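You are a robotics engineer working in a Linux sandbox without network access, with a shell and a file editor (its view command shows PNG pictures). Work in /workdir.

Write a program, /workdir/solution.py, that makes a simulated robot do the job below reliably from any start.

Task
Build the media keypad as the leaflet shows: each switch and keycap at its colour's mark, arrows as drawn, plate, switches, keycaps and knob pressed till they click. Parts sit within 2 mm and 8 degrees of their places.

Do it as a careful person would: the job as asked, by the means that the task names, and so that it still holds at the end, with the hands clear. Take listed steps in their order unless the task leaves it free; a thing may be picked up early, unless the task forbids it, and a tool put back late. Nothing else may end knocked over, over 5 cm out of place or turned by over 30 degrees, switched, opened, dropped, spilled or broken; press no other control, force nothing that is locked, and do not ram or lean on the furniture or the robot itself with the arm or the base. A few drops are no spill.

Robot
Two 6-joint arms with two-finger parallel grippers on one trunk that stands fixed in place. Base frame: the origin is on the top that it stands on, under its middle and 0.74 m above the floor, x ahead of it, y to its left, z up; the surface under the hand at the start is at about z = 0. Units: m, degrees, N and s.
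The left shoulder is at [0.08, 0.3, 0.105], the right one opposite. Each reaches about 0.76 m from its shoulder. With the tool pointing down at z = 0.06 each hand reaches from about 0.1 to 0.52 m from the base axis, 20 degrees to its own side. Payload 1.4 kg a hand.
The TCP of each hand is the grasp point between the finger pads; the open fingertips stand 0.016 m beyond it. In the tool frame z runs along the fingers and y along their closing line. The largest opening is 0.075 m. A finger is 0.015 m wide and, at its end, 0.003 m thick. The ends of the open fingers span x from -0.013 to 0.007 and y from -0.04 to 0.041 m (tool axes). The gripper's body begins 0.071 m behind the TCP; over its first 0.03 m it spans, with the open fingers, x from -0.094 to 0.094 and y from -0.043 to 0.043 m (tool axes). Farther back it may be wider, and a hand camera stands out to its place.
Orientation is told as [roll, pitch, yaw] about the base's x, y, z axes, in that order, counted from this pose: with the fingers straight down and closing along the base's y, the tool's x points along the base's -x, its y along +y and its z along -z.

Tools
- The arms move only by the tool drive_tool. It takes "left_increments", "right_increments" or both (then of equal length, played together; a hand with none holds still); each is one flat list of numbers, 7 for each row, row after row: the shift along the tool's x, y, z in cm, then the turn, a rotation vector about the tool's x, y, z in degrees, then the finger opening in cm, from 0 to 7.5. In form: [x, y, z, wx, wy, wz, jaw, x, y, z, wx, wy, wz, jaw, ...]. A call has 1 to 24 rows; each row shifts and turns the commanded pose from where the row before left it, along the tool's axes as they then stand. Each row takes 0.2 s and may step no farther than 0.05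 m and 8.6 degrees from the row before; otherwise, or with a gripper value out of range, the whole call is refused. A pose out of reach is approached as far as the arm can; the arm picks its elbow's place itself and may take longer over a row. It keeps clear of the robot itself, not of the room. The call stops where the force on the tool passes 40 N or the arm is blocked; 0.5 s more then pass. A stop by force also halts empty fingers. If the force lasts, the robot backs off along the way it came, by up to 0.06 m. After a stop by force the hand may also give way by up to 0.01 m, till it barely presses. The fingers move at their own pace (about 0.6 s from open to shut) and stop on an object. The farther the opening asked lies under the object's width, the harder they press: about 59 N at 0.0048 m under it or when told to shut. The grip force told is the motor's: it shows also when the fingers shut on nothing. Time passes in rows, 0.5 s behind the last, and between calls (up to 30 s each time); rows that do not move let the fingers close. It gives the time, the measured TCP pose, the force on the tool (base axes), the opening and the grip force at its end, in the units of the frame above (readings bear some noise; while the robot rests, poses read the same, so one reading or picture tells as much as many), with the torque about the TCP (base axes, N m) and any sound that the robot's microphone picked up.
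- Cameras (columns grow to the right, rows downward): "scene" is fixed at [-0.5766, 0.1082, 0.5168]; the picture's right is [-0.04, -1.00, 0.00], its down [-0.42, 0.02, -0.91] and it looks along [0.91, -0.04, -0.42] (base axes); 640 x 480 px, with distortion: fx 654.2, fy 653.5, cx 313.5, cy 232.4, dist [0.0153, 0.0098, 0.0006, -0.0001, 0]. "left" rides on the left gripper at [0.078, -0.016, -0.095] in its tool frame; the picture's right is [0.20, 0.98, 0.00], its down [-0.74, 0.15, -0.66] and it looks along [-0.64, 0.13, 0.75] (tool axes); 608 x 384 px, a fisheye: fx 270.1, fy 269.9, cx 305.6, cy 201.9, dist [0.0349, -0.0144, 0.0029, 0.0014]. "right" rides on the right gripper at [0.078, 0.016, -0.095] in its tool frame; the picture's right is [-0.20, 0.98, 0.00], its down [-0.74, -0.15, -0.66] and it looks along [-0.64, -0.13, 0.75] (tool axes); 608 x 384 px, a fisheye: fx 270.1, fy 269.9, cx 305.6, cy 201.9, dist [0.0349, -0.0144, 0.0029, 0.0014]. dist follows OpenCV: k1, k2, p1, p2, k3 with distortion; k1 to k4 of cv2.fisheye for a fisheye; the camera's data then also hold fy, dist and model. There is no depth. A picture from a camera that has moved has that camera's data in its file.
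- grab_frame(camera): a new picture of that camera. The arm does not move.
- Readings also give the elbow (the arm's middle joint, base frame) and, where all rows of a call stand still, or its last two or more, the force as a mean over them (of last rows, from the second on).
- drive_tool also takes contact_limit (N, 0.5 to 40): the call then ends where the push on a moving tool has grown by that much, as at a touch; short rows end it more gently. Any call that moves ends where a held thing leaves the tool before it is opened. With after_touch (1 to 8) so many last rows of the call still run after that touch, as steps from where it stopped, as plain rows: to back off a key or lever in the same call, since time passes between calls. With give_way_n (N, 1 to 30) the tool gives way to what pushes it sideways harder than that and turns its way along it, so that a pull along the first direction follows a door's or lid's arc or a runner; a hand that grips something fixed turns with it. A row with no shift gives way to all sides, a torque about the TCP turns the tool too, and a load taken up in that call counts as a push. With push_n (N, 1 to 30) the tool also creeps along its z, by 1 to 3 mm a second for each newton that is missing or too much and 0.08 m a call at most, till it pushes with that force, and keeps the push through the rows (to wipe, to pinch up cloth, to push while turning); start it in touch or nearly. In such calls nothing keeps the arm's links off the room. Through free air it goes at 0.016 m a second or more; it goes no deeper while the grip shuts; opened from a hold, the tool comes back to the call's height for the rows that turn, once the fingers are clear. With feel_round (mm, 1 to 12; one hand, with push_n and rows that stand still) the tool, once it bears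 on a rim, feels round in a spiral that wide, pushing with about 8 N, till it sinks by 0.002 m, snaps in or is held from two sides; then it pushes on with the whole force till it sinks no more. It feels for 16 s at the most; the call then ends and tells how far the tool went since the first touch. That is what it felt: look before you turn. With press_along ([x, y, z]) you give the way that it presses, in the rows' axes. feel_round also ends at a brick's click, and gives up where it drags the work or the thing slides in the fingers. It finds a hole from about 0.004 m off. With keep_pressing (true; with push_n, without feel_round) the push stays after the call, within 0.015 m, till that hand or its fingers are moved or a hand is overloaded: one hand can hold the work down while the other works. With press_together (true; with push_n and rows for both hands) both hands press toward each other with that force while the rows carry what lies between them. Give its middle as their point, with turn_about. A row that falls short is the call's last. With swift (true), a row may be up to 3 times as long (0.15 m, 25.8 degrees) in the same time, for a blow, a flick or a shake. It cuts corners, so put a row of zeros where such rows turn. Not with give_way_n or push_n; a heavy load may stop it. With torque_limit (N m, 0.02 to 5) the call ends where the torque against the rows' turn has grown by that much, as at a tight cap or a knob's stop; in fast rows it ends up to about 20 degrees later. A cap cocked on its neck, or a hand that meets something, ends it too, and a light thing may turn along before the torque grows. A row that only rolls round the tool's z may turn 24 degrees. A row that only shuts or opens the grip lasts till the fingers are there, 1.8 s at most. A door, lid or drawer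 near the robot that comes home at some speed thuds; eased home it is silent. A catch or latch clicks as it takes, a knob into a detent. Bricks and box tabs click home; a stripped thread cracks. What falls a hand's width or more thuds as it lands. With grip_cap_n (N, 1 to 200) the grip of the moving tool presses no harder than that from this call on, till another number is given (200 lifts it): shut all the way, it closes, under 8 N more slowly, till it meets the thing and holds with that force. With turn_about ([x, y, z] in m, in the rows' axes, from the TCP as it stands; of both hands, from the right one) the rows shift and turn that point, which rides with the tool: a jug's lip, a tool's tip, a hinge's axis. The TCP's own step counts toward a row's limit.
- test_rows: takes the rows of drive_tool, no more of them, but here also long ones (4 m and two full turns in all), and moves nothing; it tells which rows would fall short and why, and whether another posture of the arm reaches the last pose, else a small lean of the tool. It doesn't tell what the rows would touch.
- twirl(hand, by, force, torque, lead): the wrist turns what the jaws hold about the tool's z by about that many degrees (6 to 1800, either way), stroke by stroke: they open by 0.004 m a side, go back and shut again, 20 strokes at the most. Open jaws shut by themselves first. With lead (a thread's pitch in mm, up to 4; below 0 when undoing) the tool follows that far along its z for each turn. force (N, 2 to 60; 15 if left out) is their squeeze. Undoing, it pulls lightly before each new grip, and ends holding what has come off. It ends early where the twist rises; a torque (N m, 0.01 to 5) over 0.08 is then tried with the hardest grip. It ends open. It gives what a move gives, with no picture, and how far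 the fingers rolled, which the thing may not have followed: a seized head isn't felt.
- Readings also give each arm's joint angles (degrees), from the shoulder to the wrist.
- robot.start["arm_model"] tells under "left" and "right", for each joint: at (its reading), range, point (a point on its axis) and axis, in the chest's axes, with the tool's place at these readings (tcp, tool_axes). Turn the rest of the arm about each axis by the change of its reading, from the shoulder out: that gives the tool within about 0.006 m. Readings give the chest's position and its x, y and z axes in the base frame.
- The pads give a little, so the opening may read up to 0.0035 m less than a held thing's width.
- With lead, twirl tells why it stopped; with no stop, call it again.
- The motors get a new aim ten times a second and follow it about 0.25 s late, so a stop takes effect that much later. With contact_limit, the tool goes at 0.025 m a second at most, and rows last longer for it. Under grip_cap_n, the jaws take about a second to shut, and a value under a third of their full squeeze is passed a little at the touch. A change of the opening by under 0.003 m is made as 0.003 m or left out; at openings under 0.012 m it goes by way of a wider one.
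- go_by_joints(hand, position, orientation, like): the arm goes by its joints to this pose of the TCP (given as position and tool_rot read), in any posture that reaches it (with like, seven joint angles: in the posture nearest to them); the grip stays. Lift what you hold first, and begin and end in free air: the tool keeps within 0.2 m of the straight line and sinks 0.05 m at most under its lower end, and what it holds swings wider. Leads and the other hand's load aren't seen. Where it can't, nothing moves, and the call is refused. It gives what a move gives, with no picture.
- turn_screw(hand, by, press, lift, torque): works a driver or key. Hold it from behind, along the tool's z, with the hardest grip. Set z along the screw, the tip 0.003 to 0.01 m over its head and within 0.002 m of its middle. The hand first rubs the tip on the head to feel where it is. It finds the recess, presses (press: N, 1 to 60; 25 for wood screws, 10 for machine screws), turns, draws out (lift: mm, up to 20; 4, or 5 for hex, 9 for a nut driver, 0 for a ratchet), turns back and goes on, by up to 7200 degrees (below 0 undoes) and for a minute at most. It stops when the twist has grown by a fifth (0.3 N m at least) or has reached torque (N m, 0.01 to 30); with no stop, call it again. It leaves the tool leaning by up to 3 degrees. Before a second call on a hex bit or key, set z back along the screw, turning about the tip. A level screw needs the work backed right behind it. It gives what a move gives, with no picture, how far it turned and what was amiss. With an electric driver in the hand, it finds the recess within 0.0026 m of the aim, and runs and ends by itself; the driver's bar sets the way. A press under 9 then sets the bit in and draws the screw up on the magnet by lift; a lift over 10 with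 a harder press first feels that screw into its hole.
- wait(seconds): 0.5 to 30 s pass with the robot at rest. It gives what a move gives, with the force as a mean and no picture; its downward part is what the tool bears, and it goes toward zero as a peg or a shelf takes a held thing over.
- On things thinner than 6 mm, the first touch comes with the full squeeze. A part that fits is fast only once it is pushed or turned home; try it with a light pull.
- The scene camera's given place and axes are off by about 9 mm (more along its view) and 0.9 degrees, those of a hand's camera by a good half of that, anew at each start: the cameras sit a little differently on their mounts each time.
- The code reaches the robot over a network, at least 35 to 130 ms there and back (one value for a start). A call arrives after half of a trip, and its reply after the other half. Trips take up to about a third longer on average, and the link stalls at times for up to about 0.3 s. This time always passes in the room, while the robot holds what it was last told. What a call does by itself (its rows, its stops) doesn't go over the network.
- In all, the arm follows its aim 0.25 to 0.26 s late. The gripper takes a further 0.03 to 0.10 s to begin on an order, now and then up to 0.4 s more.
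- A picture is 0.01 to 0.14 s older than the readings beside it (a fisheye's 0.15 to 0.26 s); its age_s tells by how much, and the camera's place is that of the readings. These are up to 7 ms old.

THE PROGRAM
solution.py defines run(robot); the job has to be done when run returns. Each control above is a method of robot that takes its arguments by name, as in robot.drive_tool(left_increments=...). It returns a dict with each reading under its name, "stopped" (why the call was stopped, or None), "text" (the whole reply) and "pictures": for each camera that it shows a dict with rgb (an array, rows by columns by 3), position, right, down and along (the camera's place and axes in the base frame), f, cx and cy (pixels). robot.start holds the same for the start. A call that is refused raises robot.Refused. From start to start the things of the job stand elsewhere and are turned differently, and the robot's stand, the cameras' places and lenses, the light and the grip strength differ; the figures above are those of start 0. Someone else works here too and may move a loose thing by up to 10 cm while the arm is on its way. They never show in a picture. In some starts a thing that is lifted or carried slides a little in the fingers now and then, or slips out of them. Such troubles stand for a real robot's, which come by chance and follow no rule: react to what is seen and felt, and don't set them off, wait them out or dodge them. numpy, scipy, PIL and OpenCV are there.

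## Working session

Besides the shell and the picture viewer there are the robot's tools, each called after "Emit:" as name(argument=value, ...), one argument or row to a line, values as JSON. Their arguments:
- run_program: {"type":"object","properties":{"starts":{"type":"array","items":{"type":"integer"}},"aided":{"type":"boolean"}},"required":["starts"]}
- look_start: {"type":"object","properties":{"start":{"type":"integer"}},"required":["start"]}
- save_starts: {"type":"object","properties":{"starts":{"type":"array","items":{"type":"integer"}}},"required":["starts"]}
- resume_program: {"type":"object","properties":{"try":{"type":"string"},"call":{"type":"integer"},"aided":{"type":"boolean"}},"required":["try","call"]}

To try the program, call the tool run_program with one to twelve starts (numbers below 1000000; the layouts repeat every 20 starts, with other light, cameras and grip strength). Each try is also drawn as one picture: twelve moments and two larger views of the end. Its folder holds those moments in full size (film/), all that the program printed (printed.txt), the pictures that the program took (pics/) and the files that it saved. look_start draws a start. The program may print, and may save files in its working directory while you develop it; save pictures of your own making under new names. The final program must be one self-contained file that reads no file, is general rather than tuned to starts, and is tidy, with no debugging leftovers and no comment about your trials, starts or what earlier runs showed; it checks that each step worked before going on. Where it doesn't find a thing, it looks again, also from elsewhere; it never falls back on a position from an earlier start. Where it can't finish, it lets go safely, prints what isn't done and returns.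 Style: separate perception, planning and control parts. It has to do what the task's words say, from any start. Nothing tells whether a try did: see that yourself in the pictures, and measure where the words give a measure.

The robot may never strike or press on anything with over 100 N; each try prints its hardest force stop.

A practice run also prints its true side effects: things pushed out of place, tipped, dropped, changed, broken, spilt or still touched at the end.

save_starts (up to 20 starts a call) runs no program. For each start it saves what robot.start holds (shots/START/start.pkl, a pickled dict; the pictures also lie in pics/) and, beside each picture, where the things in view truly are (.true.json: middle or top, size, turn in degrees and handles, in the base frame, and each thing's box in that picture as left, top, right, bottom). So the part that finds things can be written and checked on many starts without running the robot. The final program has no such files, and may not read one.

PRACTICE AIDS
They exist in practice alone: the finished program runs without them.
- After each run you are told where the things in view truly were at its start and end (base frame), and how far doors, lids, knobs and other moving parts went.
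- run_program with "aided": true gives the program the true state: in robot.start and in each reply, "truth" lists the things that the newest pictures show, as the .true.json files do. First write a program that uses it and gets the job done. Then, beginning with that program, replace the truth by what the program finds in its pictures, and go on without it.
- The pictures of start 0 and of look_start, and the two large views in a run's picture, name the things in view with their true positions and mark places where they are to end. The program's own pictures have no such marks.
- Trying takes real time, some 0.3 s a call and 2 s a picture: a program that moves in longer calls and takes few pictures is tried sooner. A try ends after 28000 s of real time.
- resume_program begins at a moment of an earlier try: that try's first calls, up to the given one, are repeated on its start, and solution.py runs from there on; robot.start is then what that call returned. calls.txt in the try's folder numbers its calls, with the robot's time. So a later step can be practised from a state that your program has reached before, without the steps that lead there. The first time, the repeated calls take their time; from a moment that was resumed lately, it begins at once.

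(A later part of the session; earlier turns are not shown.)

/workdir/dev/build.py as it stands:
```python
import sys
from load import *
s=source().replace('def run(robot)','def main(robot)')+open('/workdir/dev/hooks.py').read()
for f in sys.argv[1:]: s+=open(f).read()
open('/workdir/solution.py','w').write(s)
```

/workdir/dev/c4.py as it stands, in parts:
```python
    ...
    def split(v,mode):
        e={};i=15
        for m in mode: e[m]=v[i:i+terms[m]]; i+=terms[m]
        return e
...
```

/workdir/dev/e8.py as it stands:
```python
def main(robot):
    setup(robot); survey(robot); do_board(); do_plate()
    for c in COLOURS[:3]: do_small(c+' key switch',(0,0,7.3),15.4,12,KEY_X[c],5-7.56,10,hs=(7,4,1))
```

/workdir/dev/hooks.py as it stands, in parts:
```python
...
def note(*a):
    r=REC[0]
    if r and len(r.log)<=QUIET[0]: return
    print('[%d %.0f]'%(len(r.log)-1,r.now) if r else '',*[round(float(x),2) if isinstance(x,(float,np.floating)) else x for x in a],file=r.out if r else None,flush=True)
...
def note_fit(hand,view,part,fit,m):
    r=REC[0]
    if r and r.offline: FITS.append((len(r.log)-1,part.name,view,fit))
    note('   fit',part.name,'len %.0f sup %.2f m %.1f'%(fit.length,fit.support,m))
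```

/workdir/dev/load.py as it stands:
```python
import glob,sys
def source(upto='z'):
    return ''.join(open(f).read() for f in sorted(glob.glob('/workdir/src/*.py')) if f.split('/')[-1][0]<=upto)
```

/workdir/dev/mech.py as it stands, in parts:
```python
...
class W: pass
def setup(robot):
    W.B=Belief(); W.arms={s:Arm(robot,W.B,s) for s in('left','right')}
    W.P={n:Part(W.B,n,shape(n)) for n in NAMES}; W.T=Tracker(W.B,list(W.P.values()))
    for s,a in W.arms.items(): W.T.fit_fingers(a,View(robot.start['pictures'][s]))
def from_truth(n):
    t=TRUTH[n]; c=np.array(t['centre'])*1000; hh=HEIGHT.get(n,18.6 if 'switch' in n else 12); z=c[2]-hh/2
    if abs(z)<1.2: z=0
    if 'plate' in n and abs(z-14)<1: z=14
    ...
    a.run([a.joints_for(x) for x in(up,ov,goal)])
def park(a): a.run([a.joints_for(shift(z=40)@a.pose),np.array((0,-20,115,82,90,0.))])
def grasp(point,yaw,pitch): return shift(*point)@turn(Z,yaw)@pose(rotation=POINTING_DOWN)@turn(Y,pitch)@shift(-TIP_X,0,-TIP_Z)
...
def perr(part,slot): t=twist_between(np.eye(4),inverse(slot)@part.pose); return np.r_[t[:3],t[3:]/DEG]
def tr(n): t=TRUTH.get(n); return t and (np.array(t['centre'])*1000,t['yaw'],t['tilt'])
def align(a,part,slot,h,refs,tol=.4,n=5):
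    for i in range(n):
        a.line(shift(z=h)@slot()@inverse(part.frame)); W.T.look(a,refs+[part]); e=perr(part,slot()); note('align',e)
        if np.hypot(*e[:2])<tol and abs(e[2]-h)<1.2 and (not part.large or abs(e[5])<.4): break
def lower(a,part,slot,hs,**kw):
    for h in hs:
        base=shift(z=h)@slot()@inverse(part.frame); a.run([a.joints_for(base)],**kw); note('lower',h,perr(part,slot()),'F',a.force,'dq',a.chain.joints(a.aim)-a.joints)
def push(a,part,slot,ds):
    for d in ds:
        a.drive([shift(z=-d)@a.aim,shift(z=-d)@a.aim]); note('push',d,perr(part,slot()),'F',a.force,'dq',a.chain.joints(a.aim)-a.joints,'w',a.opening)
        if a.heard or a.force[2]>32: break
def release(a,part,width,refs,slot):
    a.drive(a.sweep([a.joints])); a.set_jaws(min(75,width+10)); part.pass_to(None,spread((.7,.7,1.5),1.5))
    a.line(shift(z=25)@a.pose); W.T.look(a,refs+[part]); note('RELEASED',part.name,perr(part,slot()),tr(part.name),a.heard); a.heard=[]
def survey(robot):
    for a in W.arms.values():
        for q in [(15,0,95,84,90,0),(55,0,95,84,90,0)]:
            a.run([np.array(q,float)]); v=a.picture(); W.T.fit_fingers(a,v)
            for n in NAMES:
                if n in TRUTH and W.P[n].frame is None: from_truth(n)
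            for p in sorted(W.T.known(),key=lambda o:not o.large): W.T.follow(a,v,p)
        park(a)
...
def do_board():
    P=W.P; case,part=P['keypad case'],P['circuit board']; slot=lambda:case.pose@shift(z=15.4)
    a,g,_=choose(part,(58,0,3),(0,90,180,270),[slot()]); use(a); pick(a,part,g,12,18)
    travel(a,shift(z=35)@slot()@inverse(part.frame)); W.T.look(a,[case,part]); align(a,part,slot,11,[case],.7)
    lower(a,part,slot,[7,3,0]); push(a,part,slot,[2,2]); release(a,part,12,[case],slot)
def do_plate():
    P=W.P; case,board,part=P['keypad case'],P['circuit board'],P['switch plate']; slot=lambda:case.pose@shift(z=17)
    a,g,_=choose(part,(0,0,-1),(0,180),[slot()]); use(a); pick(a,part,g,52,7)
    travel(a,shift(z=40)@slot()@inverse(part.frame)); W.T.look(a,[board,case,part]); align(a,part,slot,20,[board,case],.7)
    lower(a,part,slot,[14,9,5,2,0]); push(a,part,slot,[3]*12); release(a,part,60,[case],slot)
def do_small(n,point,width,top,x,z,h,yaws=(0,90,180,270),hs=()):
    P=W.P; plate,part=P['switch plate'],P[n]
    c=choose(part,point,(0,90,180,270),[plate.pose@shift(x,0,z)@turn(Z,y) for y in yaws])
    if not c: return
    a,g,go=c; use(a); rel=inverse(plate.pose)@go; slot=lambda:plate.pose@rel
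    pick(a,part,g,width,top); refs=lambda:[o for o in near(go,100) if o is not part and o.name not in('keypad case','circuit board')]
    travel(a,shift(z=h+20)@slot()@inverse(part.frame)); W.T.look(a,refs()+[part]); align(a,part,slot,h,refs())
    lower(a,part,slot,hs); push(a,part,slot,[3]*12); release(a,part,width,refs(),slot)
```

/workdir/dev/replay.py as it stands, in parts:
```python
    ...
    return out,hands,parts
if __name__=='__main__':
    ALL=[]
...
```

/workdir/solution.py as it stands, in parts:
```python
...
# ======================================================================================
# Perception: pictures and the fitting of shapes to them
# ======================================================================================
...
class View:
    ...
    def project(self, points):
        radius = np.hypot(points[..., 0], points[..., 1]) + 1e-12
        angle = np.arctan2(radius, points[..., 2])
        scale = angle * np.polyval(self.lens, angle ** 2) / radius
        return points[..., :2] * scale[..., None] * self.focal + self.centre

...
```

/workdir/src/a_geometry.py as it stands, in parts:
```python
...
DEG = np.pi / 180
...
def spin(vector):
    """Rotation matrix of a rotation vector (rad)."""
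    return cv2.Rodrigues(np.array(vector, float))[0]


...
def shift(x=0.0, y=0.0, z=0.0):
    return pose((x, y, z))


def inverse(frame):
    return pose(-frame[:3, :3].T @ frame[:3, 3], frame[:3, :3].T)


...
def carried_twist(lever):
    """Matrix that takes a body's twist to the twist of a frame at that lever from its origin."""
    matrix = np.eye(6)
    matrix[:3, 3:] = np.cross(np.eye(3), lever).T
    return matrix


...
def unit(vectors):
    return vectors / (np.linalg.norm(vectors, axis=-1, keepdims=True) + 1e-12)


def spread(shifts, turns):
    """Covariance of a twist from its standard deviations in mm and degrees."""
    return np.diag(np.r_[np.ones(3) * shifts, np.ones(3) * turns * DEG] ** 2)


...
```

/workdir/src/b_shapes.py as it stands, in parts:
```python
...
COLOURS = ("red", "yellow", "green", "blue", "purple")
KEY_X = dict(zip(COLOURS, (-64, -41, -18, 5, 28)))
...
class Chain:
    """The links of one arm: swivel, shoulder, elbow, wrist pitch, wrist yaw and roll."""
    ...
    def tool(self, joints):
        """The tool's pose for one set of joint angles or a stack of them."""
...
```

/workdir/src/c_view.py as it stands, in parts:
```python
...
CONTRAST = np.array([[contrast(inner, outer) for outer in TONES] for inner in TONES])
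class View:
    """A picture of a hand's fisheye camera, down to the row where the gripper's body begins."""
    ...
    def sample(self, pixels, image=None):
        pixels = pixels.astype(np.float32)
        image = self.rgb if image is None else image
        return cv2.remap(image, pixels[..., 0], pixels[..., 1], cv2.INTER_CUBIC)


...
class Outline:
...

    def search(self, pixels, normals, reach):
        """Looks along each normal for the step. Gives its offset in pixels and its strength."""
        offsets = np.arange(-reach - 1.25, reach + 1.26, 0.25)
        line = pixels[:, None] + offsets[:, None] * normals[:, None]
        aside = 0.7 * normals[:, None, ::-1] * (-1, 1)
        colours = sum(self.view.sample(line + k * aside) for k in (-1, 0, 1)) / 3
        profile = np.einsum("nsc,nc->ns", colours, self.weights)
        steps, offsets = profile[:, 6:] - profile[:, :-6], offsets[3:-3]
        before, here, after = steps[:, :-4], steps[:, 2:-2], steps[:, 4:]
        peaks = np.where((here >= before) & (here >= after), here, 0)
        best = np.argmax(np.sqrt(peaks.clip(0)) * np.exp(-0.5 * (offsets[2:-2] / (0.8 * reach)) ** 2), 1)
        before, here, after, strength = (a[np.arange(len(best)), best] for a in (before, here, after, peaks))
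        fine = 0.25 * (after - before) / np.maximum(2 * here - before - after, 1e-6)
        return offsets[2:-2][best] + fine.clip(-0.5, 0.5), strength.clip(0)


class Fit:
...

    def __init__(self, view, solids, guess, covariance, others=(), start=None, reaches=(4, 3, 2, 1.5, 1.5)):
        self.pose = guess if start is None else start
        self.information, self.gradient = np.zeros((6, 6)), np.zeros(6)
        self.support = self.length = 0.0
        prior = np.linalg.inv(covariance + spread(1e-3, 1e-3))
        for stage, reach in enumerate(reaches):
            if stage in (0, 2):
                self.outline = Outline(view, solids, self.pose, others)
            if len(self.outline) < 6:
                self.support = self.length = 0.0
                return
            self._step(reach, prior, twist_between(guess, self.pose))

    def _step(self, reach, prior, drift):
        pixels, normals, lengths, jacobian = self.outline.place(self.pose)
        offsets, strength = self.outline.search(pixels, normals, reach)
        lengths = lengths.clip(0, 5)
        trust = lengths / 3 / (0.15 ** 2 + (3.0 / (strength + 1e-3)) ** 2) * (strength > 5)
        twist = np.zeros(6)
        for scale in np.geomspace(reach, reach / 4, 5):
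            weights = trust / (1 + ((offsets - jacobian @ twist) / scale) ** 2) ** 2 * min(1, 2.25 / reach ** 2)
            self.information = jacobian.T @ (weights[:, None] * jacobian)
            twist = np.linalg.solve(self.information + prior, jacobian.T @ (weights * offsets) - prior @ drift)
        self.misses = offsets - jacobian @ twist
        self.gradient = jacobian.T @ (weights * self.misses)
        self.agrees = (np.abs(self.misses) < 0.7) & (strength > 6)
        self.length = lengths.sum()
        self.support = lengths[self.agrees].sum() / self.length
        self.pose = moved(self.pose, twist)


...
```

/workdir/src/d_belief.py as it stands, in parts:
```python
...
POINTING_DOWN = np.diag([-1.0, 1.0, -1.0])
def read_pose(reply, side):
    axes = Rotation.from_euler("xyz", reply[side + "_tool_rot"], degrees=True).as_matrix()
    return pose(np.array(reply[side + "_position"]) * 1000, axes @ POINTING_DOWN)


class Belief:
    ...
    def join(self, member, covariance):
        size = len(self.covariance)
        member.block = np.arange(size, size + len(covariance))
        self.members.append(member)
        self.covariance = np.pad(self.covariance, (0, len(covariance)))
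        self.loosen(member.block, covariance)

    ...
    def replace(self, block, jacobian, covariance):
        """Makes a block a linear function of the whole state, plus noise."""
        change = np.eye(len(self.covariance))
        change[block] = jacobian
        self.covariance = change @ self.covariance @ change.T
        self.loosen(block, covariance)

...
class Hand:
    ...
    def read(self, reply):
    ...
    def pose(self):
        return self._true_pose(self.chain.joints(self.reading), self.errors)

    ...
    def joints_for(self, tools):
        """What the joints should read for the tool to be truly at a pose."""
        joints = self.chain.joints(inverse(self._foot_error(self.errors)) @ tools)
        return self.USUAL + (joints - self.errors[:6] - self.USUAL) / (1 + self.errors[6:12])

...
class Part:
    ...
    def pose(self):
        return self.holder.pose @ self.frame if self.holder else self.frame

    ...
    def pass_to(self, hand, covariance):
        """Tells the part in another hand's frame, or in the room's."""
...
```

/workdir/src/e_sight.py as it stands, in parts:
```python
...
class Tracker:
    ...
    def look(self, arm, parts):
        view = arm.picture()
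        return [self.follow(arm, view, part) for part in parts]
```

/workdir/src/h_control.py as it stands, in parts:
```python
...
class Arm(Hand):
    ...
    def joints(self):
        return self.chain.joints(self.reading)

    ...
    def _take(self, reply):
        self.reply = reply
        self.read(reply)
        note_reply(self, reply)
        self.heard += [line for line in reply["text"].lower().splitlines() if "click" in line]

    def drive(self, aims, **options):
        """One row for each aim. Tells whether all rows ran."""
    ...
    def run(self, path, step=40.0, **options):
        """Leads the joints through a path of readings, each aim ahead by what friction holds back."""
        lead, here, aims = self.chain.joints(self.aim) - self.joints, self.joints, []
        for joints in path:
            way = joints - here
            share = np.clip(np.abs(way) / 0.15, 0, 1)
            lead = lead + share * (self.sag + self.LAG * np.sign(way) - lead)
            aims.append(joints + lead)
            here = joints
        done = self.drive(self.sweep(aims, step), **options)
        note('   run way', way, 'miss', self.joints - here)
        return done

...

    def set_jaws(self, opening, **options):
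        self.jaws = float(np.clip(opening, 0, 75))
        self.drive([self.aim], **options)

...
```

View /workdir/runs/010_start4/film.png

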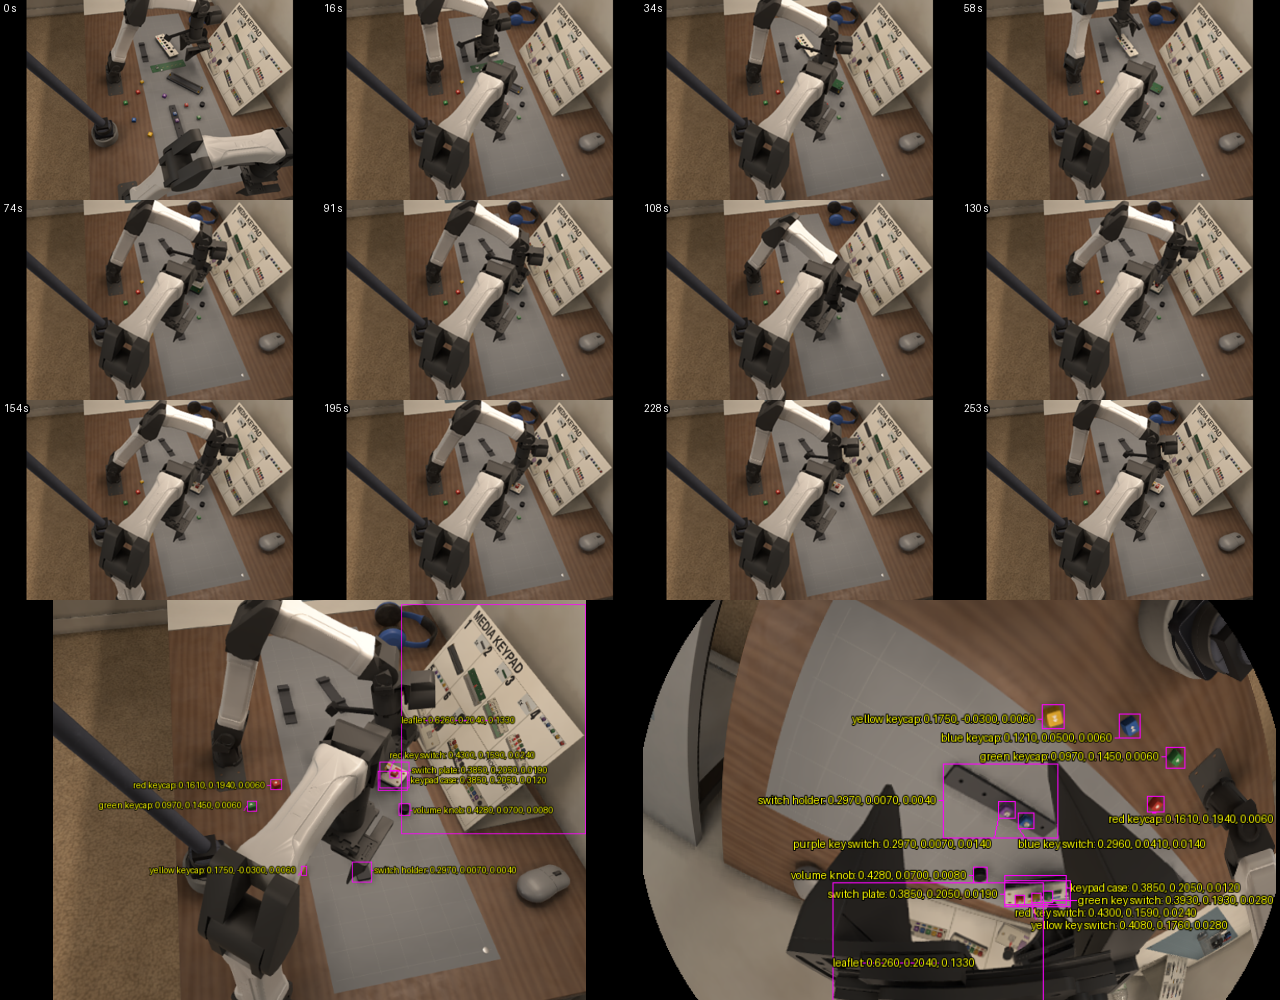

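```bash
cd /workdir; grep TEXT runs/010_*/notes.txt | grep -v "out of reach" | cut -c1-250; grep "   fit" runs/010_start4/notes.txt | awk '{printf "%s %s %s/%s/%s; ", $1,$4,$(NF-4),$(NF-2),$NF}' | cut -c1-2500; cd dev; cat > t5.py <<'E'
from load import *; exec(source('d')); exec(open('dbg.py').read())
import glob
rows_=[]
for r in sys.argv[1:]:
    L=pickle.load(open(f'../runs/{r}/rec.pkl','rb'))
    aim={s:read_pose(L[0][2],s) for s in('left','right')}; last={s:Chain(s).joints(aim[s]) for s in aim}; la=dict(last)
    for k,(name,kw,d) in enumerate(L):
        if name!='drive_tool': continue
        s=[x for x in kw if 'incr' in x][0].split('_')[0]; rows=np.reshape(kw[s+'_increments'],(-1,7)); c=Chain(s); A=[]
        for w in rows: aim[s]=aim[s]@pose(w[:3]*10,spin(w[3:6]*DEG)); A.append(c.joints(aim[s]))
        q=c.joints(read_pose(d,s))
        if d['stopped'] or 'out of reach' in d['text']: aim[s]=read_pose(d,s)
        elif s=='left' and 8<k<52: print(k,len(rows),'daim',A[-1]-la[s],'last',A[-1]-A[-2] if len(A)>1 else '','dq',A[-1]-q,'moved',q-last[s])
        last[s]=q; la[s]=c.joints(aim[s])
E
python t5.py 010_start4 | sed 's/  */ /g'
```

```text
runs/010_start10/notes.txt:[261 242] TEXT None heard: snap
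runs/010_start4/notes.txt:[270 248] TEXT None heard: snap
[3 keypad 225/0.93/3.5; [3 circuit 438/0.70/1.2; [3 switch 600/0.91/8.0; [6 keypad 219/0.90/2.6; [6 circuit 220/0.96/11.0; [6 blue 89/0.98/8.5; [18 circuit 470/0.49/6.2; [18 keypad 265/0.87/4.5; [18 switch 564/0.97/8.0; [21 circuit 468/0.60/5.9; [24 circuit 406/0.47/1.1; [27 circuit 310/0.33/1.6; [35 circuit 306/0.24/1.1; [38 circuit 296/0.58/0.6; [41 circuit 292/0.58/1.0; [44 circuit 293/0.55/0.3; [47 circuit 299/0.56/3.0; [50 circuit 309/0.58/2.6; [60 circuit 354/0.68/1.2; [64 switch 1254/0.94/5.8; [67 switch 1340/0.93/1.0; [70 switch 1353/0.92/2.5; [76 switch 1283/0.81/0.5; [79 switch 1255/0.76/0.7; [82 switch 1240/0.83/0.2; [85 switch 1262/0.80/0.1; [88 switch 1278/0.80/0.2; [110 switch 1235/0.97/1.1; [114 red 117/0.88/1.6; [114 blue 105/0.92/2.0; [114 purple 43/0.76/0.7; [114 purple 106/0.93/1.5; [114 volume 115/0.91/11.9; [117 red 191/0.97/6.1; [120 red 187/0.91/4.8; [128 red 152/0.89/8.7; [131 switch 972/0.93/11.1; [131 volume 88/1.00/6.1; [131 red 157/0.71/2.5; [134 switch 1154/0.95/1.6; [134 volume 109/0.86/9.7; [134 red 120/0.75/4.0; [137 switch 1170/0.97/7.1; [137 volume 94/0.89/3.7; [137 red 128/0.69/1.5; [140 switch 1174/0.96/1.0; [140 volume 98/0.90/15.1; [140 red 126/0.70/0.9; [143 switch 1148/0.96/4.9; [143 volume 98/0.95/9.3; [143 red 152/0.73/1.5; [146 switch 1144/0.97/0.7; [146 volume 98/0.95/10.6; [146 red 139/0.73/0.5; [166 switch 1130/0.91/134.5; [166 volume 87/1.00/13.4; [166 red 77/1.00/8.0; [170 yellow 115/0.88/3.7; [170 red 125/0.83/2.3; [170 green 105/0.93/1.0; [170 purple 72/1.00/2.0; [173 yellow 191/0.88/2.0; [176 yellow 209/0.77/5.9; [184 yellow 158/0.55/5.8; [187 switch 1091/0.91/106.1; [187 red 90/0.85/2.5; [187 yellow 138/0.72/3.2; [190 switch 1127/0.80/111.6; [190 red 102/0.85/3.5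; [190 yellow 129/0.63/3.3; [193 switch 1137/0.81/102.4; [193 red 118/0.91/3.5; [193 yellow 129/0.68/0.6; [196 switch 1151/0.72/97.6; [196 red 99/0.96/1.5; [196 yellow 117/0.66/1.1; [199 switch 1133/0.90/117.2; [199 red 96/0.84/1.3; [199 yellow 121/0.71/0.9; [202 switch 1132/0.90/107.8; [202 red 100/0.83/1.6; [202 yellow 121/0.68/0.5; [222 switch 1149/0.92/104.5; [222 red 92/1.00/1.3; [222 yellow 98/0.90/2.5; [226 green 147/0.95/8.2; [226 blue 144/0.97/4.7; [226 purple 106/0.98/1.6; [226 volume 144/0.95/9.3; [229 green 178/0.84/20.9; [232 green 198/0.73/10.4; [238 green 149/0.72/9.4; [241 switch 927/0.93/108.5; [241 red 37/1.00/3.2; [241 green 111/0.87/5.9; [244 switch 878/0.90/126.0; [244 red 50/0.91/2.0; [244 yellow 39/0.74/1.4; [244 green 142/0
16 10 daim [-61.14 1.89 24.19 -21.29 3.1 -2.73] last [0. 0. 0. 0. 0. 0.] dq [-0.31 0.22 0.66 -0.61 -0.12 -0.89] moved [-60.84 1.67 23.53 -20.69 3.22 -1.83]
17 1 daim [0. 0. 0. 0. 0. 0.] last dq [-0.3 0.24 0.64 -0.6 -0.12 -0.89] moved [-0. -0.02 0.02 -0. 0. -0. ]
19 3 daim [ 1.21 -1.56 0.14 -0.06 0.32 1.61] last [0. 0. 0. 0. 0. 0.] dq [-0.06 -0.67 0.7 -0.46 -0.23 -0.14] moved [ 0.96 -0.64 0.08 -0.2 0.43 0.86]
20 1 daim [0. 0. 0. 0. 0. 0.] last dq [-0.08 -0.67 0.69 -0.46 -0.23 -0.16] moved [ 0.02 -0. 0. 0. -0. 0.02]
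22 5 daim [-0.68 3.56 6.24 -8.62 -0.49 -1.3 ] last [-0.04 0.53 1.18 -1.75 -0.06 -0.18] dq [-0.12 0.42 0.75 -0.78 -0.49 -0.43] moved [-0.63 2.46 6.19 -8.3 -0.24 -1.03]
23 1 daim [0. 0. 0. 0. 0. 0.] last dq [-0.12 0.35 0.81 -0.86 -0.49 -0.43] moved [-0. 0.07 -0.06 0.08 0. 0. ]
25 3 daim [ 0.39 1.77 3. -4.77 -0.04 0.46] last [ 0.09 0.5 1.03 -1.75 -0.02 0.22] dq [-0.07 0.69 0.4 -0.61 -0.51 -0.2 ] moved [ 0.33 1.43 3.41 -5.02 -0.02 0.23]
26 1 daim [0. 0. 0. 0. 0. 0.] last dq [-0.04 0.71 0.38 -0.6 -0.51 -0.18] moved [-0.02 -0.02 0.02 -0. 0. -0.02]
28 1 daim [-0.38 0.2 0.15 -0.48 0.01 -0.45] last dq [-0.16 0.69 0.5 -0.83 -0.51 -0.56] moved [-0.26 0.22 0.03 -0.25 0. -0.06]
29 1 daim [ 0.35 -0.15 0.05 0. 0. -0.03] last dq [-0. 0.51 0.63 -0.88 -0.42 -0.28] moved [ 0.19 0.03 -0.08 0.05 -0.08 -0.31]
30 1 daim [-0.26 -0.37 0.09 0. -0.03 0.93] last dq [-0.16 0.17 0.7 -0.92 -0.51 0.05] moved [-0.1 -0.04 0.02 0.05 0.07 0.6 ]
31 1 daim [ 0.01 -0.03 0.03 -0. 0.01 -0.9 ] last dq [-0.23 0.14 0.73 -0.9 -0.52 -0.53] moved [ 0.08 0. -0. -0.02 0.02 -0.32]
32 1 daim [0. 0. 0. 0. 0. 0.] last dq [-0.19 0.17 0.73 -0.93 -0.42 -0.59] moved [-0.04 -0.03 0. 0.03 -0.1 0.06]
33 5 daim [-0.22 -3.75 -6.71 9.55 -0.02 -0.01] last [-0. -0.49 -1.16 1.64 0. -0. ] dq [-0.14 -0.3 -0.3 -0.35 -0.35 -0.44] moved [-0.26 -3.29 -5.68 8.96 -0.09 -0.16]
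34 1 daim [0. 0. 0. 0. 0. 0.] last dq [-0.15 -0.35 -0.27 -0.33 -0.35 -0.44] moved [ 0. 0.05 -0.03 -0.02 -0. 0. ]
36 9 daim [ 22.18 14.01 -17.52 5.17 -0.49 -28.98] last [ 0. 0.03 1.09 -0.85 -0. 0.01] dq [ 0.06 0.43 0.19 -0.7 -0.37 -0.57] moved [ 21.97 13.24 -17.98 5.53 -0.46 -28.85]
37 1 daim [0. 0. 0. 0. 0. 0.] last dq [ 0.07 0.45 0.15 -0.69 -0.37 -0.56] moved [-0.01 -0.03 0.03 -0.01 0. -0.01]
39 3 daim [-0.42 1.28 4.2 -5.24 -0.02 -0.03] last [ 0.01 0.39 1.2 -1.85 -0.01 -0.01] dq [-0.18 0.27 0.91 -1.02 -0.4 -0.53] moved [-0.16 1.46 3.45 -4.91 0. -0.06]
40 1 daim [0. 0. 0. 0. 0. 0.] last dq [-0.19 0.29 0.88 -1.01 -0.4 -0.53] moved [ 0. -0.02 0.03 -0.01 -0. 0. ]
42 1 daim [ 0.08 -1.4 0. 0. -0.02 -0.01] last dq [-0.28 -0.83 0.6 -0.66 -0.45 -0.4 ] moved [ 0.18 -0.28 0.28 -0.36 0.03 -0.14]
43 1 daim [0. 0. 0. 0. 0. 0.] last dq [-0.27 -0.79 0.53 -0.53 -0.4 -0.38] moved [-0.01 -0.04 0.08 -0.12 -0.05 -0.02]
45 1 daim [-0.12 -0.04 -0.64 -0. -0. 0.91] last dq [-0.32 -0.76 -0. -0.55 -0.48 -0.2 ] moved [-0.07 -0.06 -0.11 0.02 0.08 0.72]
46 1 daim [0. 0. 0. 0. 0. 0.] last dq [-0.3 -0.68 -0.08 -0.46 -0.43 -0.17] moved [-0.02 -0.08 0.08 -0.09 -0.05 -0.03]
48 1 daim [-0.03 0.57 -0.21 -0.03 -0.02 -0.83] last dq [-0.2 -0.13 -0.05 -0.56 -0.29 -0.37] moved [-0.13 0.02 -0.24 0.07 -0.15 -0.64]
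49 1 daim [0. 0. 0. 0. 0. 0.] last dq [-0.21 -0.18 0.01 -0.58 -0.29 -0.38] moved [ 0.01 0.05 -0.06 0.02 -0. 0.01]
51 1 daim [ 0.34 1.13 1.46 -0.84 0.63 0.51] last dq [ 0.04 0.51 0.87 -0.64 -0.03 0.02] moved [ 0.1 0.43 0.59 -0.78 0.37 0.11]
```

```bash
cd /workdir/dev; cat > again.py <<'E'
"""replays a recorded run offline: again(run, upto, current=False, quiet=0) -> namespace"""
import pickle,sys,os,cv2,numpy as np
class Stop(BaseException): pass
class Replay:
    offline=True
    class Refused(Exception): pass
    def __init__(s,run,upto=None):
        s.L=pickle.load(open(f'/workdir/runs/{run}/rec.pkl','rb')); s.k=0; s.upto=upto or len(s.L)-1; s.start=s.get(0)
    def get(s,k):
        d=dict(s.L[k][2])
        if d.get('pictures'): d['pictures']={c:{**p,'rgb':cv2.imdecode(p['rgb'],-1)} for c,p in d['pictures'].items()}
        return d
    def __getattr__(s,name):
        def call(**kw):
            s.k+=1
            if s.k>s.upto: raise Stop()
            if s.L[s.k][0]!=name: print('DIVERGED at',s.k,name,s.L[s.k][0]); raise Stop()
            if 'refused' in s.L[s.k][2]: raise s.Refused(s.L[s.k][2]['refused'])
            return s.get(s.k)
        return call
def again(run,upto=None,current=False,quiet=10**9,patch=None):
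    N={'__name__':'x'}; src=open('/workdir/solution.py' if current else f'/workdir/runs/{run}/solution.py').read()
    if patch: src=patch(src)
    open('/tmp/again_src.py','w').write(src)
    exec(compile(src,'/tmp/again_src.py','exec'),N); exec(open('/workdir/dev/dbg.py').read(),N); N['QUIET'][0]=quiet
    try: N['run'](Replay(run,upto))
    except Stop: pass
    return N
def sheet(N,picks,half=(150,100),s=2,cols=3,out='/workdir/v/a.png',dots=True):
    ims=[]
    for k,pat in picks:
        F=[f for f in N['FITS'] if f[0]==k]; mine=[f for f in F if pat in f[1]]
        if not mine: print('no fit',k,pat); continue
        v=mine[0][2]; u,w=v.project(N['apply'](mine[0][3].pose,[0,0,8])).astype(int).clip(0,(607,383))
        im=N['show'](v,[f[3] for f in (F if dots=='all' else mine)] if dots else [],s,(u-half[0],w-half[1],u+half[0],w+half[1])); cv2.putText(im,f'{k} {mine[0][1]} {mine[0][3].support:.2f}',(3,14),0,.5,(0,255,255),1); ims.append(im)
    N['tile'](ims,out,cols)
if __name__=='__main__':
    picks=eval(sys.argv[2]); N=again(sys.argv[1],max(k for k,_ in picks)); sheet(N,picks,**eval('dict(%s)'%(sys.argv[3] if len(sys.argv)>3 else '')))
E
OMP_NUM_THREADS=1 python again.py 010_start4 "[(24,'circuit'),(35,'circuit'),(50,'circuit'),(88,'plate'),(184,'yellow key s'),(202,'yellow key s')]" "half=(130,90),s=3,cols=2"
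```

```text
cpu 6 calls 203
```

View /workdir/v/a.png

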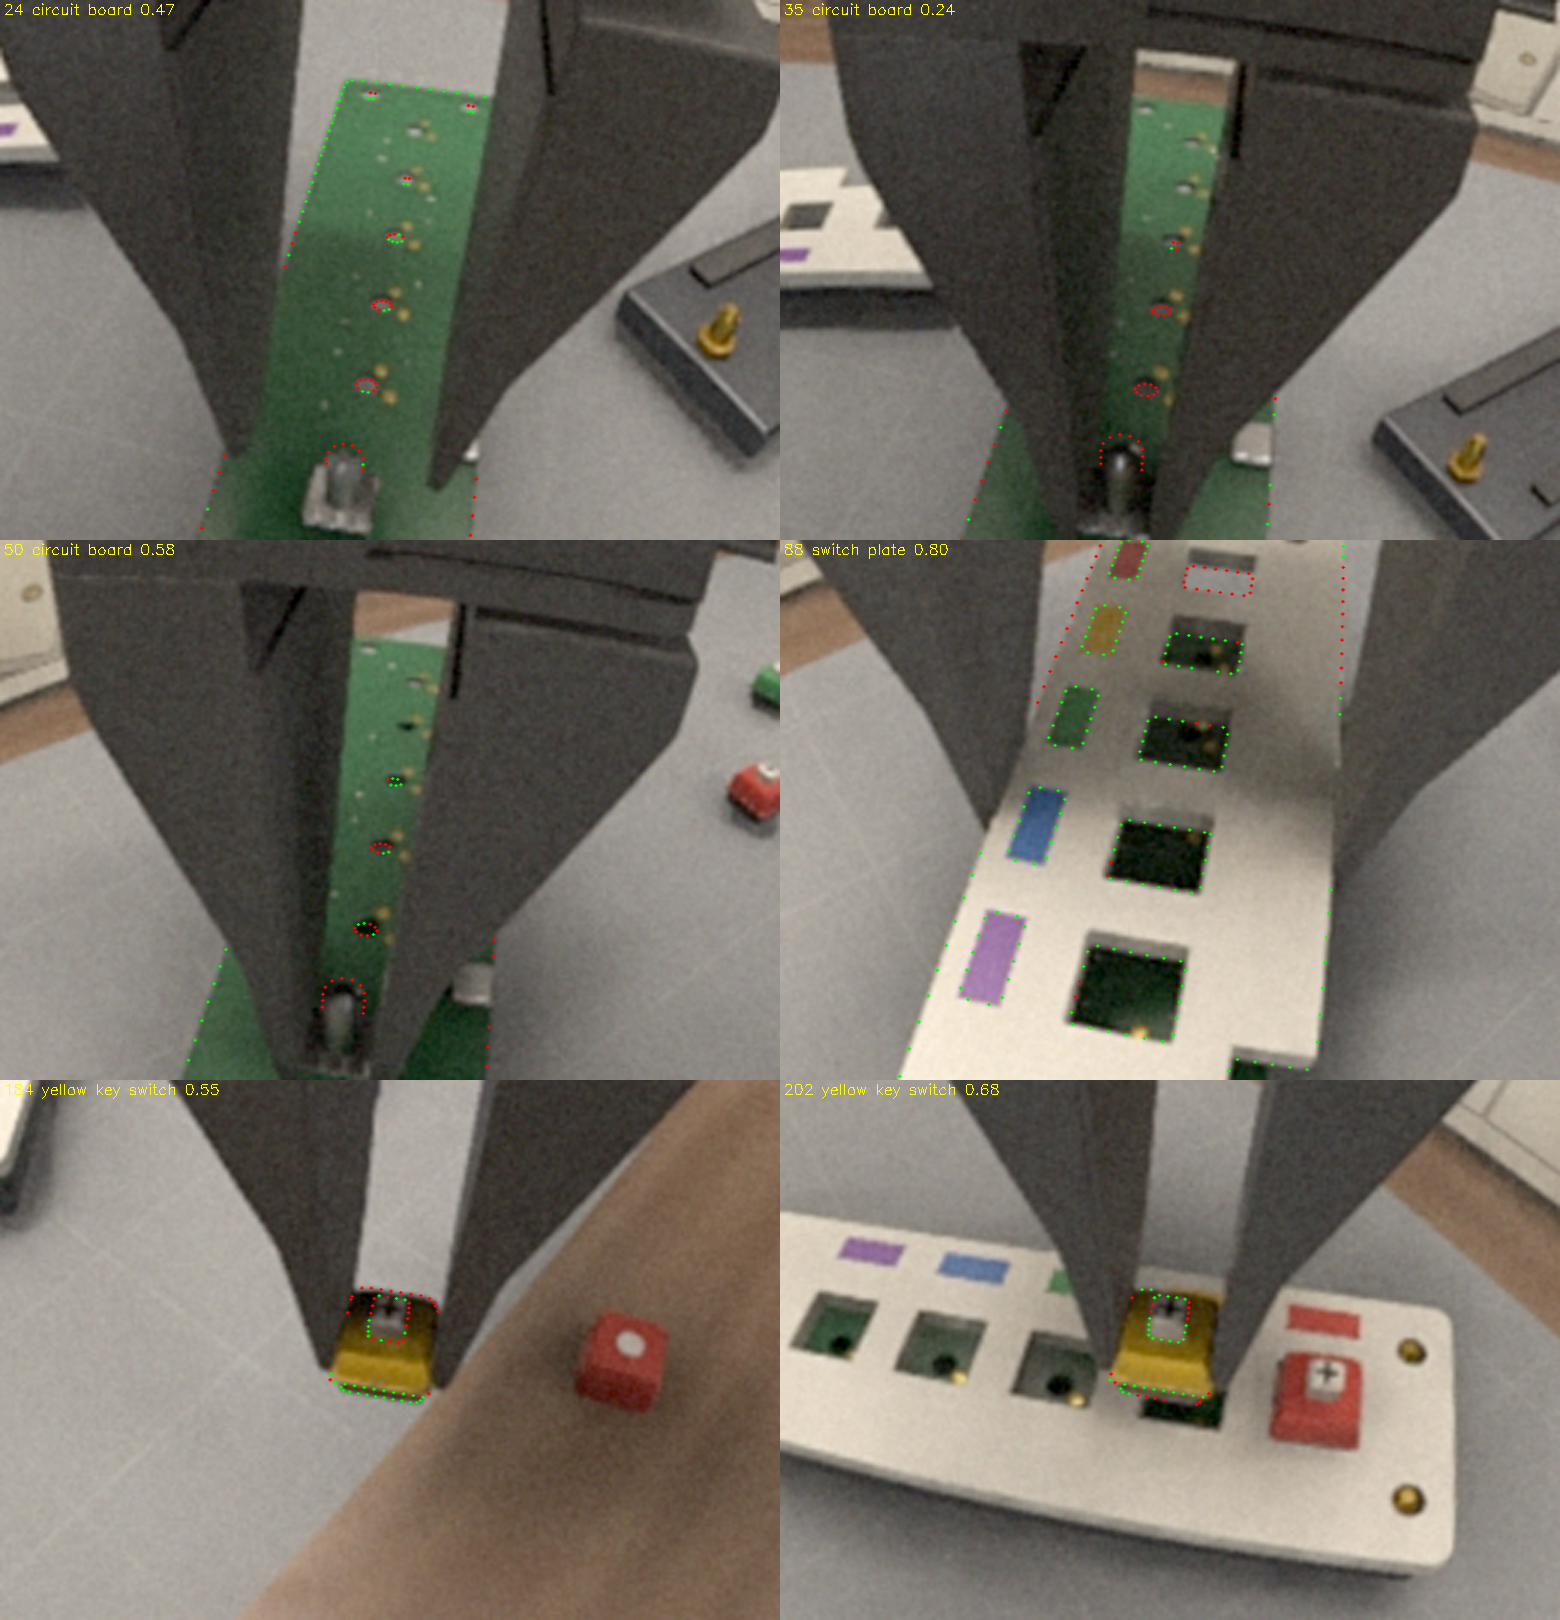

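```bash
cd /workdir; python - <<'E'
p='src/c_view.py'; s=open(p).read()
old=s[s.index("    def search(self, pixels, normals, reach):"):s.index("        steps, offsets = profile[:, 6:]")]
new='''    def across(self, pixels, normals, offsets):
        """Colours at these offsets along each normal."""
        line = pixels[:, None] + offsets[:, None] * normals[:, None]
        aside = 0.8 * normals[:, None, ::-1] * (-1, 1)
        return sum(self.view.sample(line + k * aside) for k in (-1, 0, 1)) / 3

    def adapt(self, pixels, normals):
        """Turns the weights toward the steps that the picture shows, since shadows drain colours.

        Gives the expected part of each step.
        """
        colours = self.across(pixels, normals, np.array([-2.2, -1.4, 1.4, 2.2]))
        steps = (colours[:, 2:] - colours[:, :2]).mean(1)
        usual = CONTRAST[self.high, self.low]
        expected = (steps * usual).sum(1)
        self.weights = unit(steps + 3 * usual * expected.clip(0)[:, None])
        return expected

    def search(self, pixels, normals, reach):
        """Looks along each normal for the step. Gives its offset in pixels and its strength."""
        offsets = np.arange(-reach - 1.25, reach + 1.26, 0.25)
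        profile = np.einsum("nsc,nc->ns", self.across(pixels, normals, offsets), self.weights)
'''
s=s.replace(old,new)
s=s.replace("""        offsets, strength = self.outline.search(pixels, normals, reach)
        lengths = lengths.clip(0, 5)
""","""        lengths = lengths.clip(0, 5)
        if reach < 2:
            self.likeness = lengths[self.outline.adapt(pixels, normals) > 4].sum() / lengths.sum()
        offsets, strength = self.outline.search(pixels, normals, reach)
""").replace("self.support = self.length = 0.0","self.support = self.likeness = self.length = 0.0").replace("reaches=(4, 3, 2, 1.5, 1.5)","reaches=(4, 3, 2, 1.8, 1.5, 1.5)")
open(p,'w').write(s)
p='dev/hooks.py'; s=open(p).read()
s=s.replace("'len %.0f sup %.2f m %.1f'%(fit.length,fit.support,m)","'len %.0f sup %.2f like %.2f m %.1f'%(fit.length,fit.support,getattr(fit,'likeness',0),m)").replace("FITS.append((len(r.log)-1,part.name,view,fit))","FITS.append((len(r.log)-1,part.name,view,fit,m))")
open(p,'w').write(s)
E
cd dev; python build.py mech.py e8.py; cat > t6.py <<'E'
from again import *
for run in('010_start4','010_start10'):
  for cur in(False,True):
    N=again(run,110,cur); F=N['FITS']
    print(run,cur,' '.join('%d%s:%.2f'%(f[0],f[1][:2],f[3].support) for f in F if 'circ' in f[1] or 'case' in f[1] or 'plate' in f[1]))
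E
OMP_NUM_THREADS=1 python t6.py
```

```text
cpu 3 calls 111
010_start4 False 3ke:0.93 3ci:0.70 3sw:0.91 6ke:0.90 6ci:0.96 18ci:0.49 18ke:0.87 18sw:0.97 21ci:0.60 24ci:0.47 27ci:0.33 35ci:0.24 38ci:0.58 41ci:0.58 44ci:0.55 47ci:0.56 50ci:0.58 60ci:0.68 64sw:0.94 67sw:0.93 70sw:0.92 76sw:0.81 79sw:0.76 82sw:0.83 85sw:0.80 88sw:0.80 110sw:0.97
DIVERGED at 27 drive_tool grab_frame
cpu 1 calls 27
010_start4 True 3ke:0.89 3ci:0.86 3sw:0.92 6ke:0.89 6ci:0.99 18ci:0.86 18ke:0.99 18sw:0.97 21ci:0.90 24ci:0.89
cpu 3 calls 111
010_start10 False 3ke:0.96 3sw:0.96 6ke:0.97 6sw:0.97 10ke:0.92 13ke:0.93 18ci:0.96 21ci:0.90 24ci:0.78 32ci:0.81 35ci:0.87 38ci:0.84 41ci:0.87 44ci:0.85 47ci:0.88 50ci:0.85 60ci:0.86 64sw:0.95 67sw:0.97 70sw:0.98 78sw:0.87 81sw:0.90 84sw:0.95 87ci:0.09 87sw:0.94 90ci:0.06 90sw:0.95 93ci:0.08 93sw:0.94 96ci:0.07 96sw:0.95
cpu 3 calls 111
010_start10 True 3ke:0.91 3sw:0.97 6ke:0.88 6sw:0.97 10ke:0.90 13ke:0.88 18ci:0.90 21ci:0.90 24ci:0.81 32ci:0.81 35ci:0.85 38ci:0.93 41ci:0.93 44ci:0.93 47ci:0.94 50ci:0.93 60ci:0.94 64sw:0.95 67sw:0.97 70sw:0.97 78sw:0.96 81sw:0.97 84sw:0.97 87ci:0.30 87sw:0.97 90ci:0.72 90sw:0.96 93sw:0.96 96sw:0.96
```

```bash
cd /workdir; python - <<'E'
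p='src/h_control.py'; s=open(p).read()
s=s.replace('''if "click" in line]''','''if line.startswith("heard")]''')
s=s.replace('''            aims.append(joints + lead)
''','''            aims.append(np.clip(joints + lead, self.chain.LOW, self.chain.HIGH))
''')
s=s.replace('''    def set_jaws(''','''    def align_aim(self, joints):
        """Tells the motors a pose outright, so that the aim is known again."""
        self.aim = self.chain.tool(np.clip(joints, self.chain.LOW, self.chain.HIGH))
        angles = Rotation.from_matrix(self.aim[:3, :3] @ POINTING_DOWN).as_euler("xyz", degrees=True)
        position = self.aim[:3, 3] / 1000
        self._take(self.robot.go_by_joints(hand=self.side, position=position.tolist(), orientation=angles.tolist()))

    def toward(self, direction):
        """A true direction as the rows' axes tell it."""
        here, there = (self.chain.tool(self.joints_for(pose(step * direction) @ self.pose)) for step in (0, 2))
        return unit((inverse(here) @ there)[:3, 3])

    def set_jaws(''')
open(p,'w').write(s)
p='dev/mech.py'; s=open(p).read()
s=s.replace("""View(robot.start['pictures'][s]))
""","""View(robot.start['pictures'][s]))
    for a in W.arms.values():
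        b=a.joints; a.align_aim(a.joints+[0,-2,-2,4,0,0]); note('sync',a.chain.joints(a.aim)-a.joints,robot.start[a.side+'_position'])
""",1)
s=s.replace("a.run([a.joints_for(shift(z=40)@a.pose),np.array((0,-20,115,82,90,0.))])","a.run([a.joints_for(shift(z=max(0,110-a.pose[2,3]))@a.pose),np.array((0,-20,115,82,90,0.))])")
s=s[:s.index('def release(')]+'''def seek(a,part,slot,n,feel=None,rows=2):
    kw=dict(feel_round=feel) if feel else {}
    a.drive([a.aim]*rows,push_n=n,press_along=a.toward(-Z).tolist(),**kw); note('seek',n,feel,perr(part,slot()),'F',a.force,'w',a.opening)
def jostle(ps,c):
    J=np.zeros((len(W.B.covariance),6))
    for p in ps: J[p.block]=carried_twist(p.pose[:3,3]-W.P['keypad case'].pose[:3,3])
    W.B.covariance+=J@c@J.T
def release(a,part,width,refs,slot):
    a.drive([a.aim]); note('after',perr(part,slot()),'F',a.force); jostle(refs,spread((1,1,.3),(.2,.2,.6)))
    a.set_jaws(min(75,width+10)); part.pass_to(None,spread((.7,.7,2),2)); note('open',a.force,'dq',a.chain.joints(a.aim)-a.joints)
    a.line(shift(z=25)@a.pose); a.align_aim(a.joints_for(shift(z=5)@a.pose)); W.T.look(a,refs+[part]); note('RELEASED',part.name,perr(part,slot()),tr(part.name),a.heard); a.heard=[]
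'''+s[s.index('def survey('):]
s=s.replace("lower(a,part,slot,[7,3,0]); push(a,part,slot,[2,2]);","lower(a,part,slot,[3]); seek(a,part,slot,8,4);")
s=s.replace("lower(a,part,slot,[14,9,5,2,0]); push(a,part,slot,[3]*12);","lower(a,part,slot,[10,3]); seek(a,part,slot,28,4);")
s=s.replace("lower(a,part,slot,hs); push(a,part,slot,[3]*12);","lower(a,part,slot,hs); seek(a,part,slot,25,3);")
s=s.replace("tol=.4,n=5","tol=.7,n=3")
open(p,'w').write(s)
E
cat > dev/e8.py <<'E'
def main(robot):
    setup(robot); survey(robot); do_board(); do_plate()
    for c in COLOURS[:3]: do_small(c+' key switch',(0,0,7.6),15.4,12,KEY_X[c],5-7.56,10,hs=(3,))
    for c in COLOURS[:3]: do_small(c+' keycap',(0,0,3),18,10,KEY_X[c],11,7,hs=(3,))
    do_small('volume knob',(0,0,5),21.3,12,58,7,13,hs=(8,))
E
cd dev; python build.py mech.py e8.py
```

```text
(no output)
```

Emit:
run_program(
  starts=[10,4],
  aided=true,
)

```text
start 10: the program ran to its end; ended at 465 s after 349 calls; force stops 0; side effects: pad knob is still touched; picture: runs/011_start10/film.png
truly, at the start (base frame, m): keypad case middle [0.276, 0.043, 0.012], turned 15.0 degrees; circuit board middle [0.182, 0.32, 0.01], turned -97.0 degrees; switch plate middle [0.344, 0.234, 0.016], turned -92.0 degrees; red key switch middle [0.171, -0.257, 0.009], turned 42.0 degrees; yellow key switch middle [0.348, -0.131, 0.009], turned 49.0 degrees; green key switch middle [0.404, -0.272, 0.009], turned -177.0 degrees; blue key switch middle [0.3, -0.137, 0.014], turned -90.0 degrees; purple key switch middle [0.353, -0.199, 0.009], turned 27.0 degrees; red keycap middle [0.093, -0.001, 0.006], turned -49.0 degrees; yellow keycap middle [0.213, -0.13, 0.006], turned -68.0 degrees; green keycap middle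 [0.23, -0.053, 0.006], turned 108.0 degrees; blue keycap middle [0.245, -0.283, 0.006], turned 128.0 degrees; purple keycap middle [0.358, -0.093, 0.006], turned -159.0 degrees; volume knob middle [0.332, -0.048, 0.008], turned 159.0 degrees; plate rest middle [0.344, 0.234, 0.007], turned -92.0 degrees; board rest middle [0.254, 0.262, 0.007], turned -71.0 degrees
truly, at the end (base frame, m): keypad case middle [0.274, 0.043, 0.012], turned 16.0 degrees; circuit board middle [0.273, 0.043, 0.025], turned 16.0 degrees; switch plate middle [0.274, 0.043, 0.019], turned 16.0 degrees; red key switch middle [0.171, -0.257, 0.009], turned 42.0 degrees; yellow key switch middle [0.234, 0.032, 0.023], turned 16.0 degrees; green key switch middle [0.257, 0.037, 0.026], turned -170.0 degrees; blue key switch middle [0.3, -0.137, 0.014], turned -90.0 degrees; purple key switch middle [0.353, -0.199, 0.009], turned 27.0 degrees; red keycap middle [0.212, 0.03, 0.027], turned 17.0 degrees; yellow keycap middle [0.234, 0.032, 0.034], turned -75.0 degrees; green keycap middle [0.273, 0.035, 0.031], turned 6.0 degrees; blue keycap middle [0.245, -0.283, 0.006], turned 128.0 degrees; purple keycap middle [0.358, -0.093, 0.006], turned -159.0 degrees; volume knob middle [0.329, 0.059, 0.033], turned -141.0 degrees; plate rest middle [0.344, 0.234, 0.007], turned -92.0 degrees; board rest middle [0.254, 0.262, 0.007], turned -71.0 degrees
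cpu 16 calls 350

start 4: the program ran to its end; ended at 448 s after 343 calls; force stops 1, the hardest at 40 N; side effects: none; picture: runs/011_start4/film.png
truly, at the start (base frame, m): keypad case middle [0.385, 0.205, 0.012], turned 134.0 degrees; circuit board middle [0.335, 0.335, 0.01], turned -175.0 degrees; switch plate middle [0.358, 0.474, 0.016], turned -76.0 degrees; red key switch middle [0.358, 0.08, 0.009], turned -97.0 degrees; yellow key switch middle [0.188, 0.248, 0.009], turned -153.0 degrees; green key switch middle [0.393, 0.008, 0.009], turned -172.0 degrees; blue key switch middle [0.296, 0.041, 0.014], turned -89.0 degrees; purple key switch middle [0.297, 0.007, 0.014], turned -89.0 degrees; red keycap middle [0.161, 0.194, 0.006], turned 107.0 degrees; yellow keycap middle [0.175, -0.03, 0.006], turned -123.0 degrees; green keycap middle [0.097, 0.145, 0.006], turned 100.0 degrees; blue keycap middle [0.121, 0.05, 0.006], turned -105.0 degrees; purple keycap middle [0.275, 0.15, 0.006], turned 51.0 degrees; volume knob middle [0.428, 0.07, 0.008], turned 34.0 degrees; plate rest middle [0.358, 0.474, 0.007], turned -76.0 degrees; leaflet middle [0.626, 0.204, 0.133], turned -88.0 degrees
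truly, at the end (base frame, m): keypad case middle [0.386, 0.205, 0.012], turned 134.0 degrees; circuit board middle [0.385, 0.204, 0.025], turned 134.0 degrees; switch plate middle [0.385, 0.205, 0.02], turned 134.0 degrees; red key switch middle [0.43, 0.159, 0.024], turned 44.0 degrees; yellow key switch middle [0.414, 0.175, 0.024], turned -46.0 degrees; green key switch middle [0.398, 0.192, 0.027], turned -64.0 degrees; blue key switch middle [0.296, 0.041, 0.014], turned -89.0 degrees; purple key switch middle [0.297, 0.007, 0.014], turned -89.0 degrees; red keycap middle [0.43, 0.159, 0.036], turned 133.0 degrees; yellow keycap middle [0.414, 0.175, 0.036], turned 44.0 degrees; green keycap middle [0.411, 0.236, 0.006], turned -57.0 degrees; blue keycap middle [0.121, 0.05, 0.006], turned -105.0 degrees; purple keycap middle [0.275, 0.15, 0.006], turned 51.0 degrees; volume knob middle [0.345, 0.245, 0.032], turned -6.0 degrees; plate rest middle [0.358, 0.474, 0.007], turned -76.0 degrees; board rest middle [0.23, 0.459, 0.007], turned -90.0 degrees
cpu 15 calls 344
```

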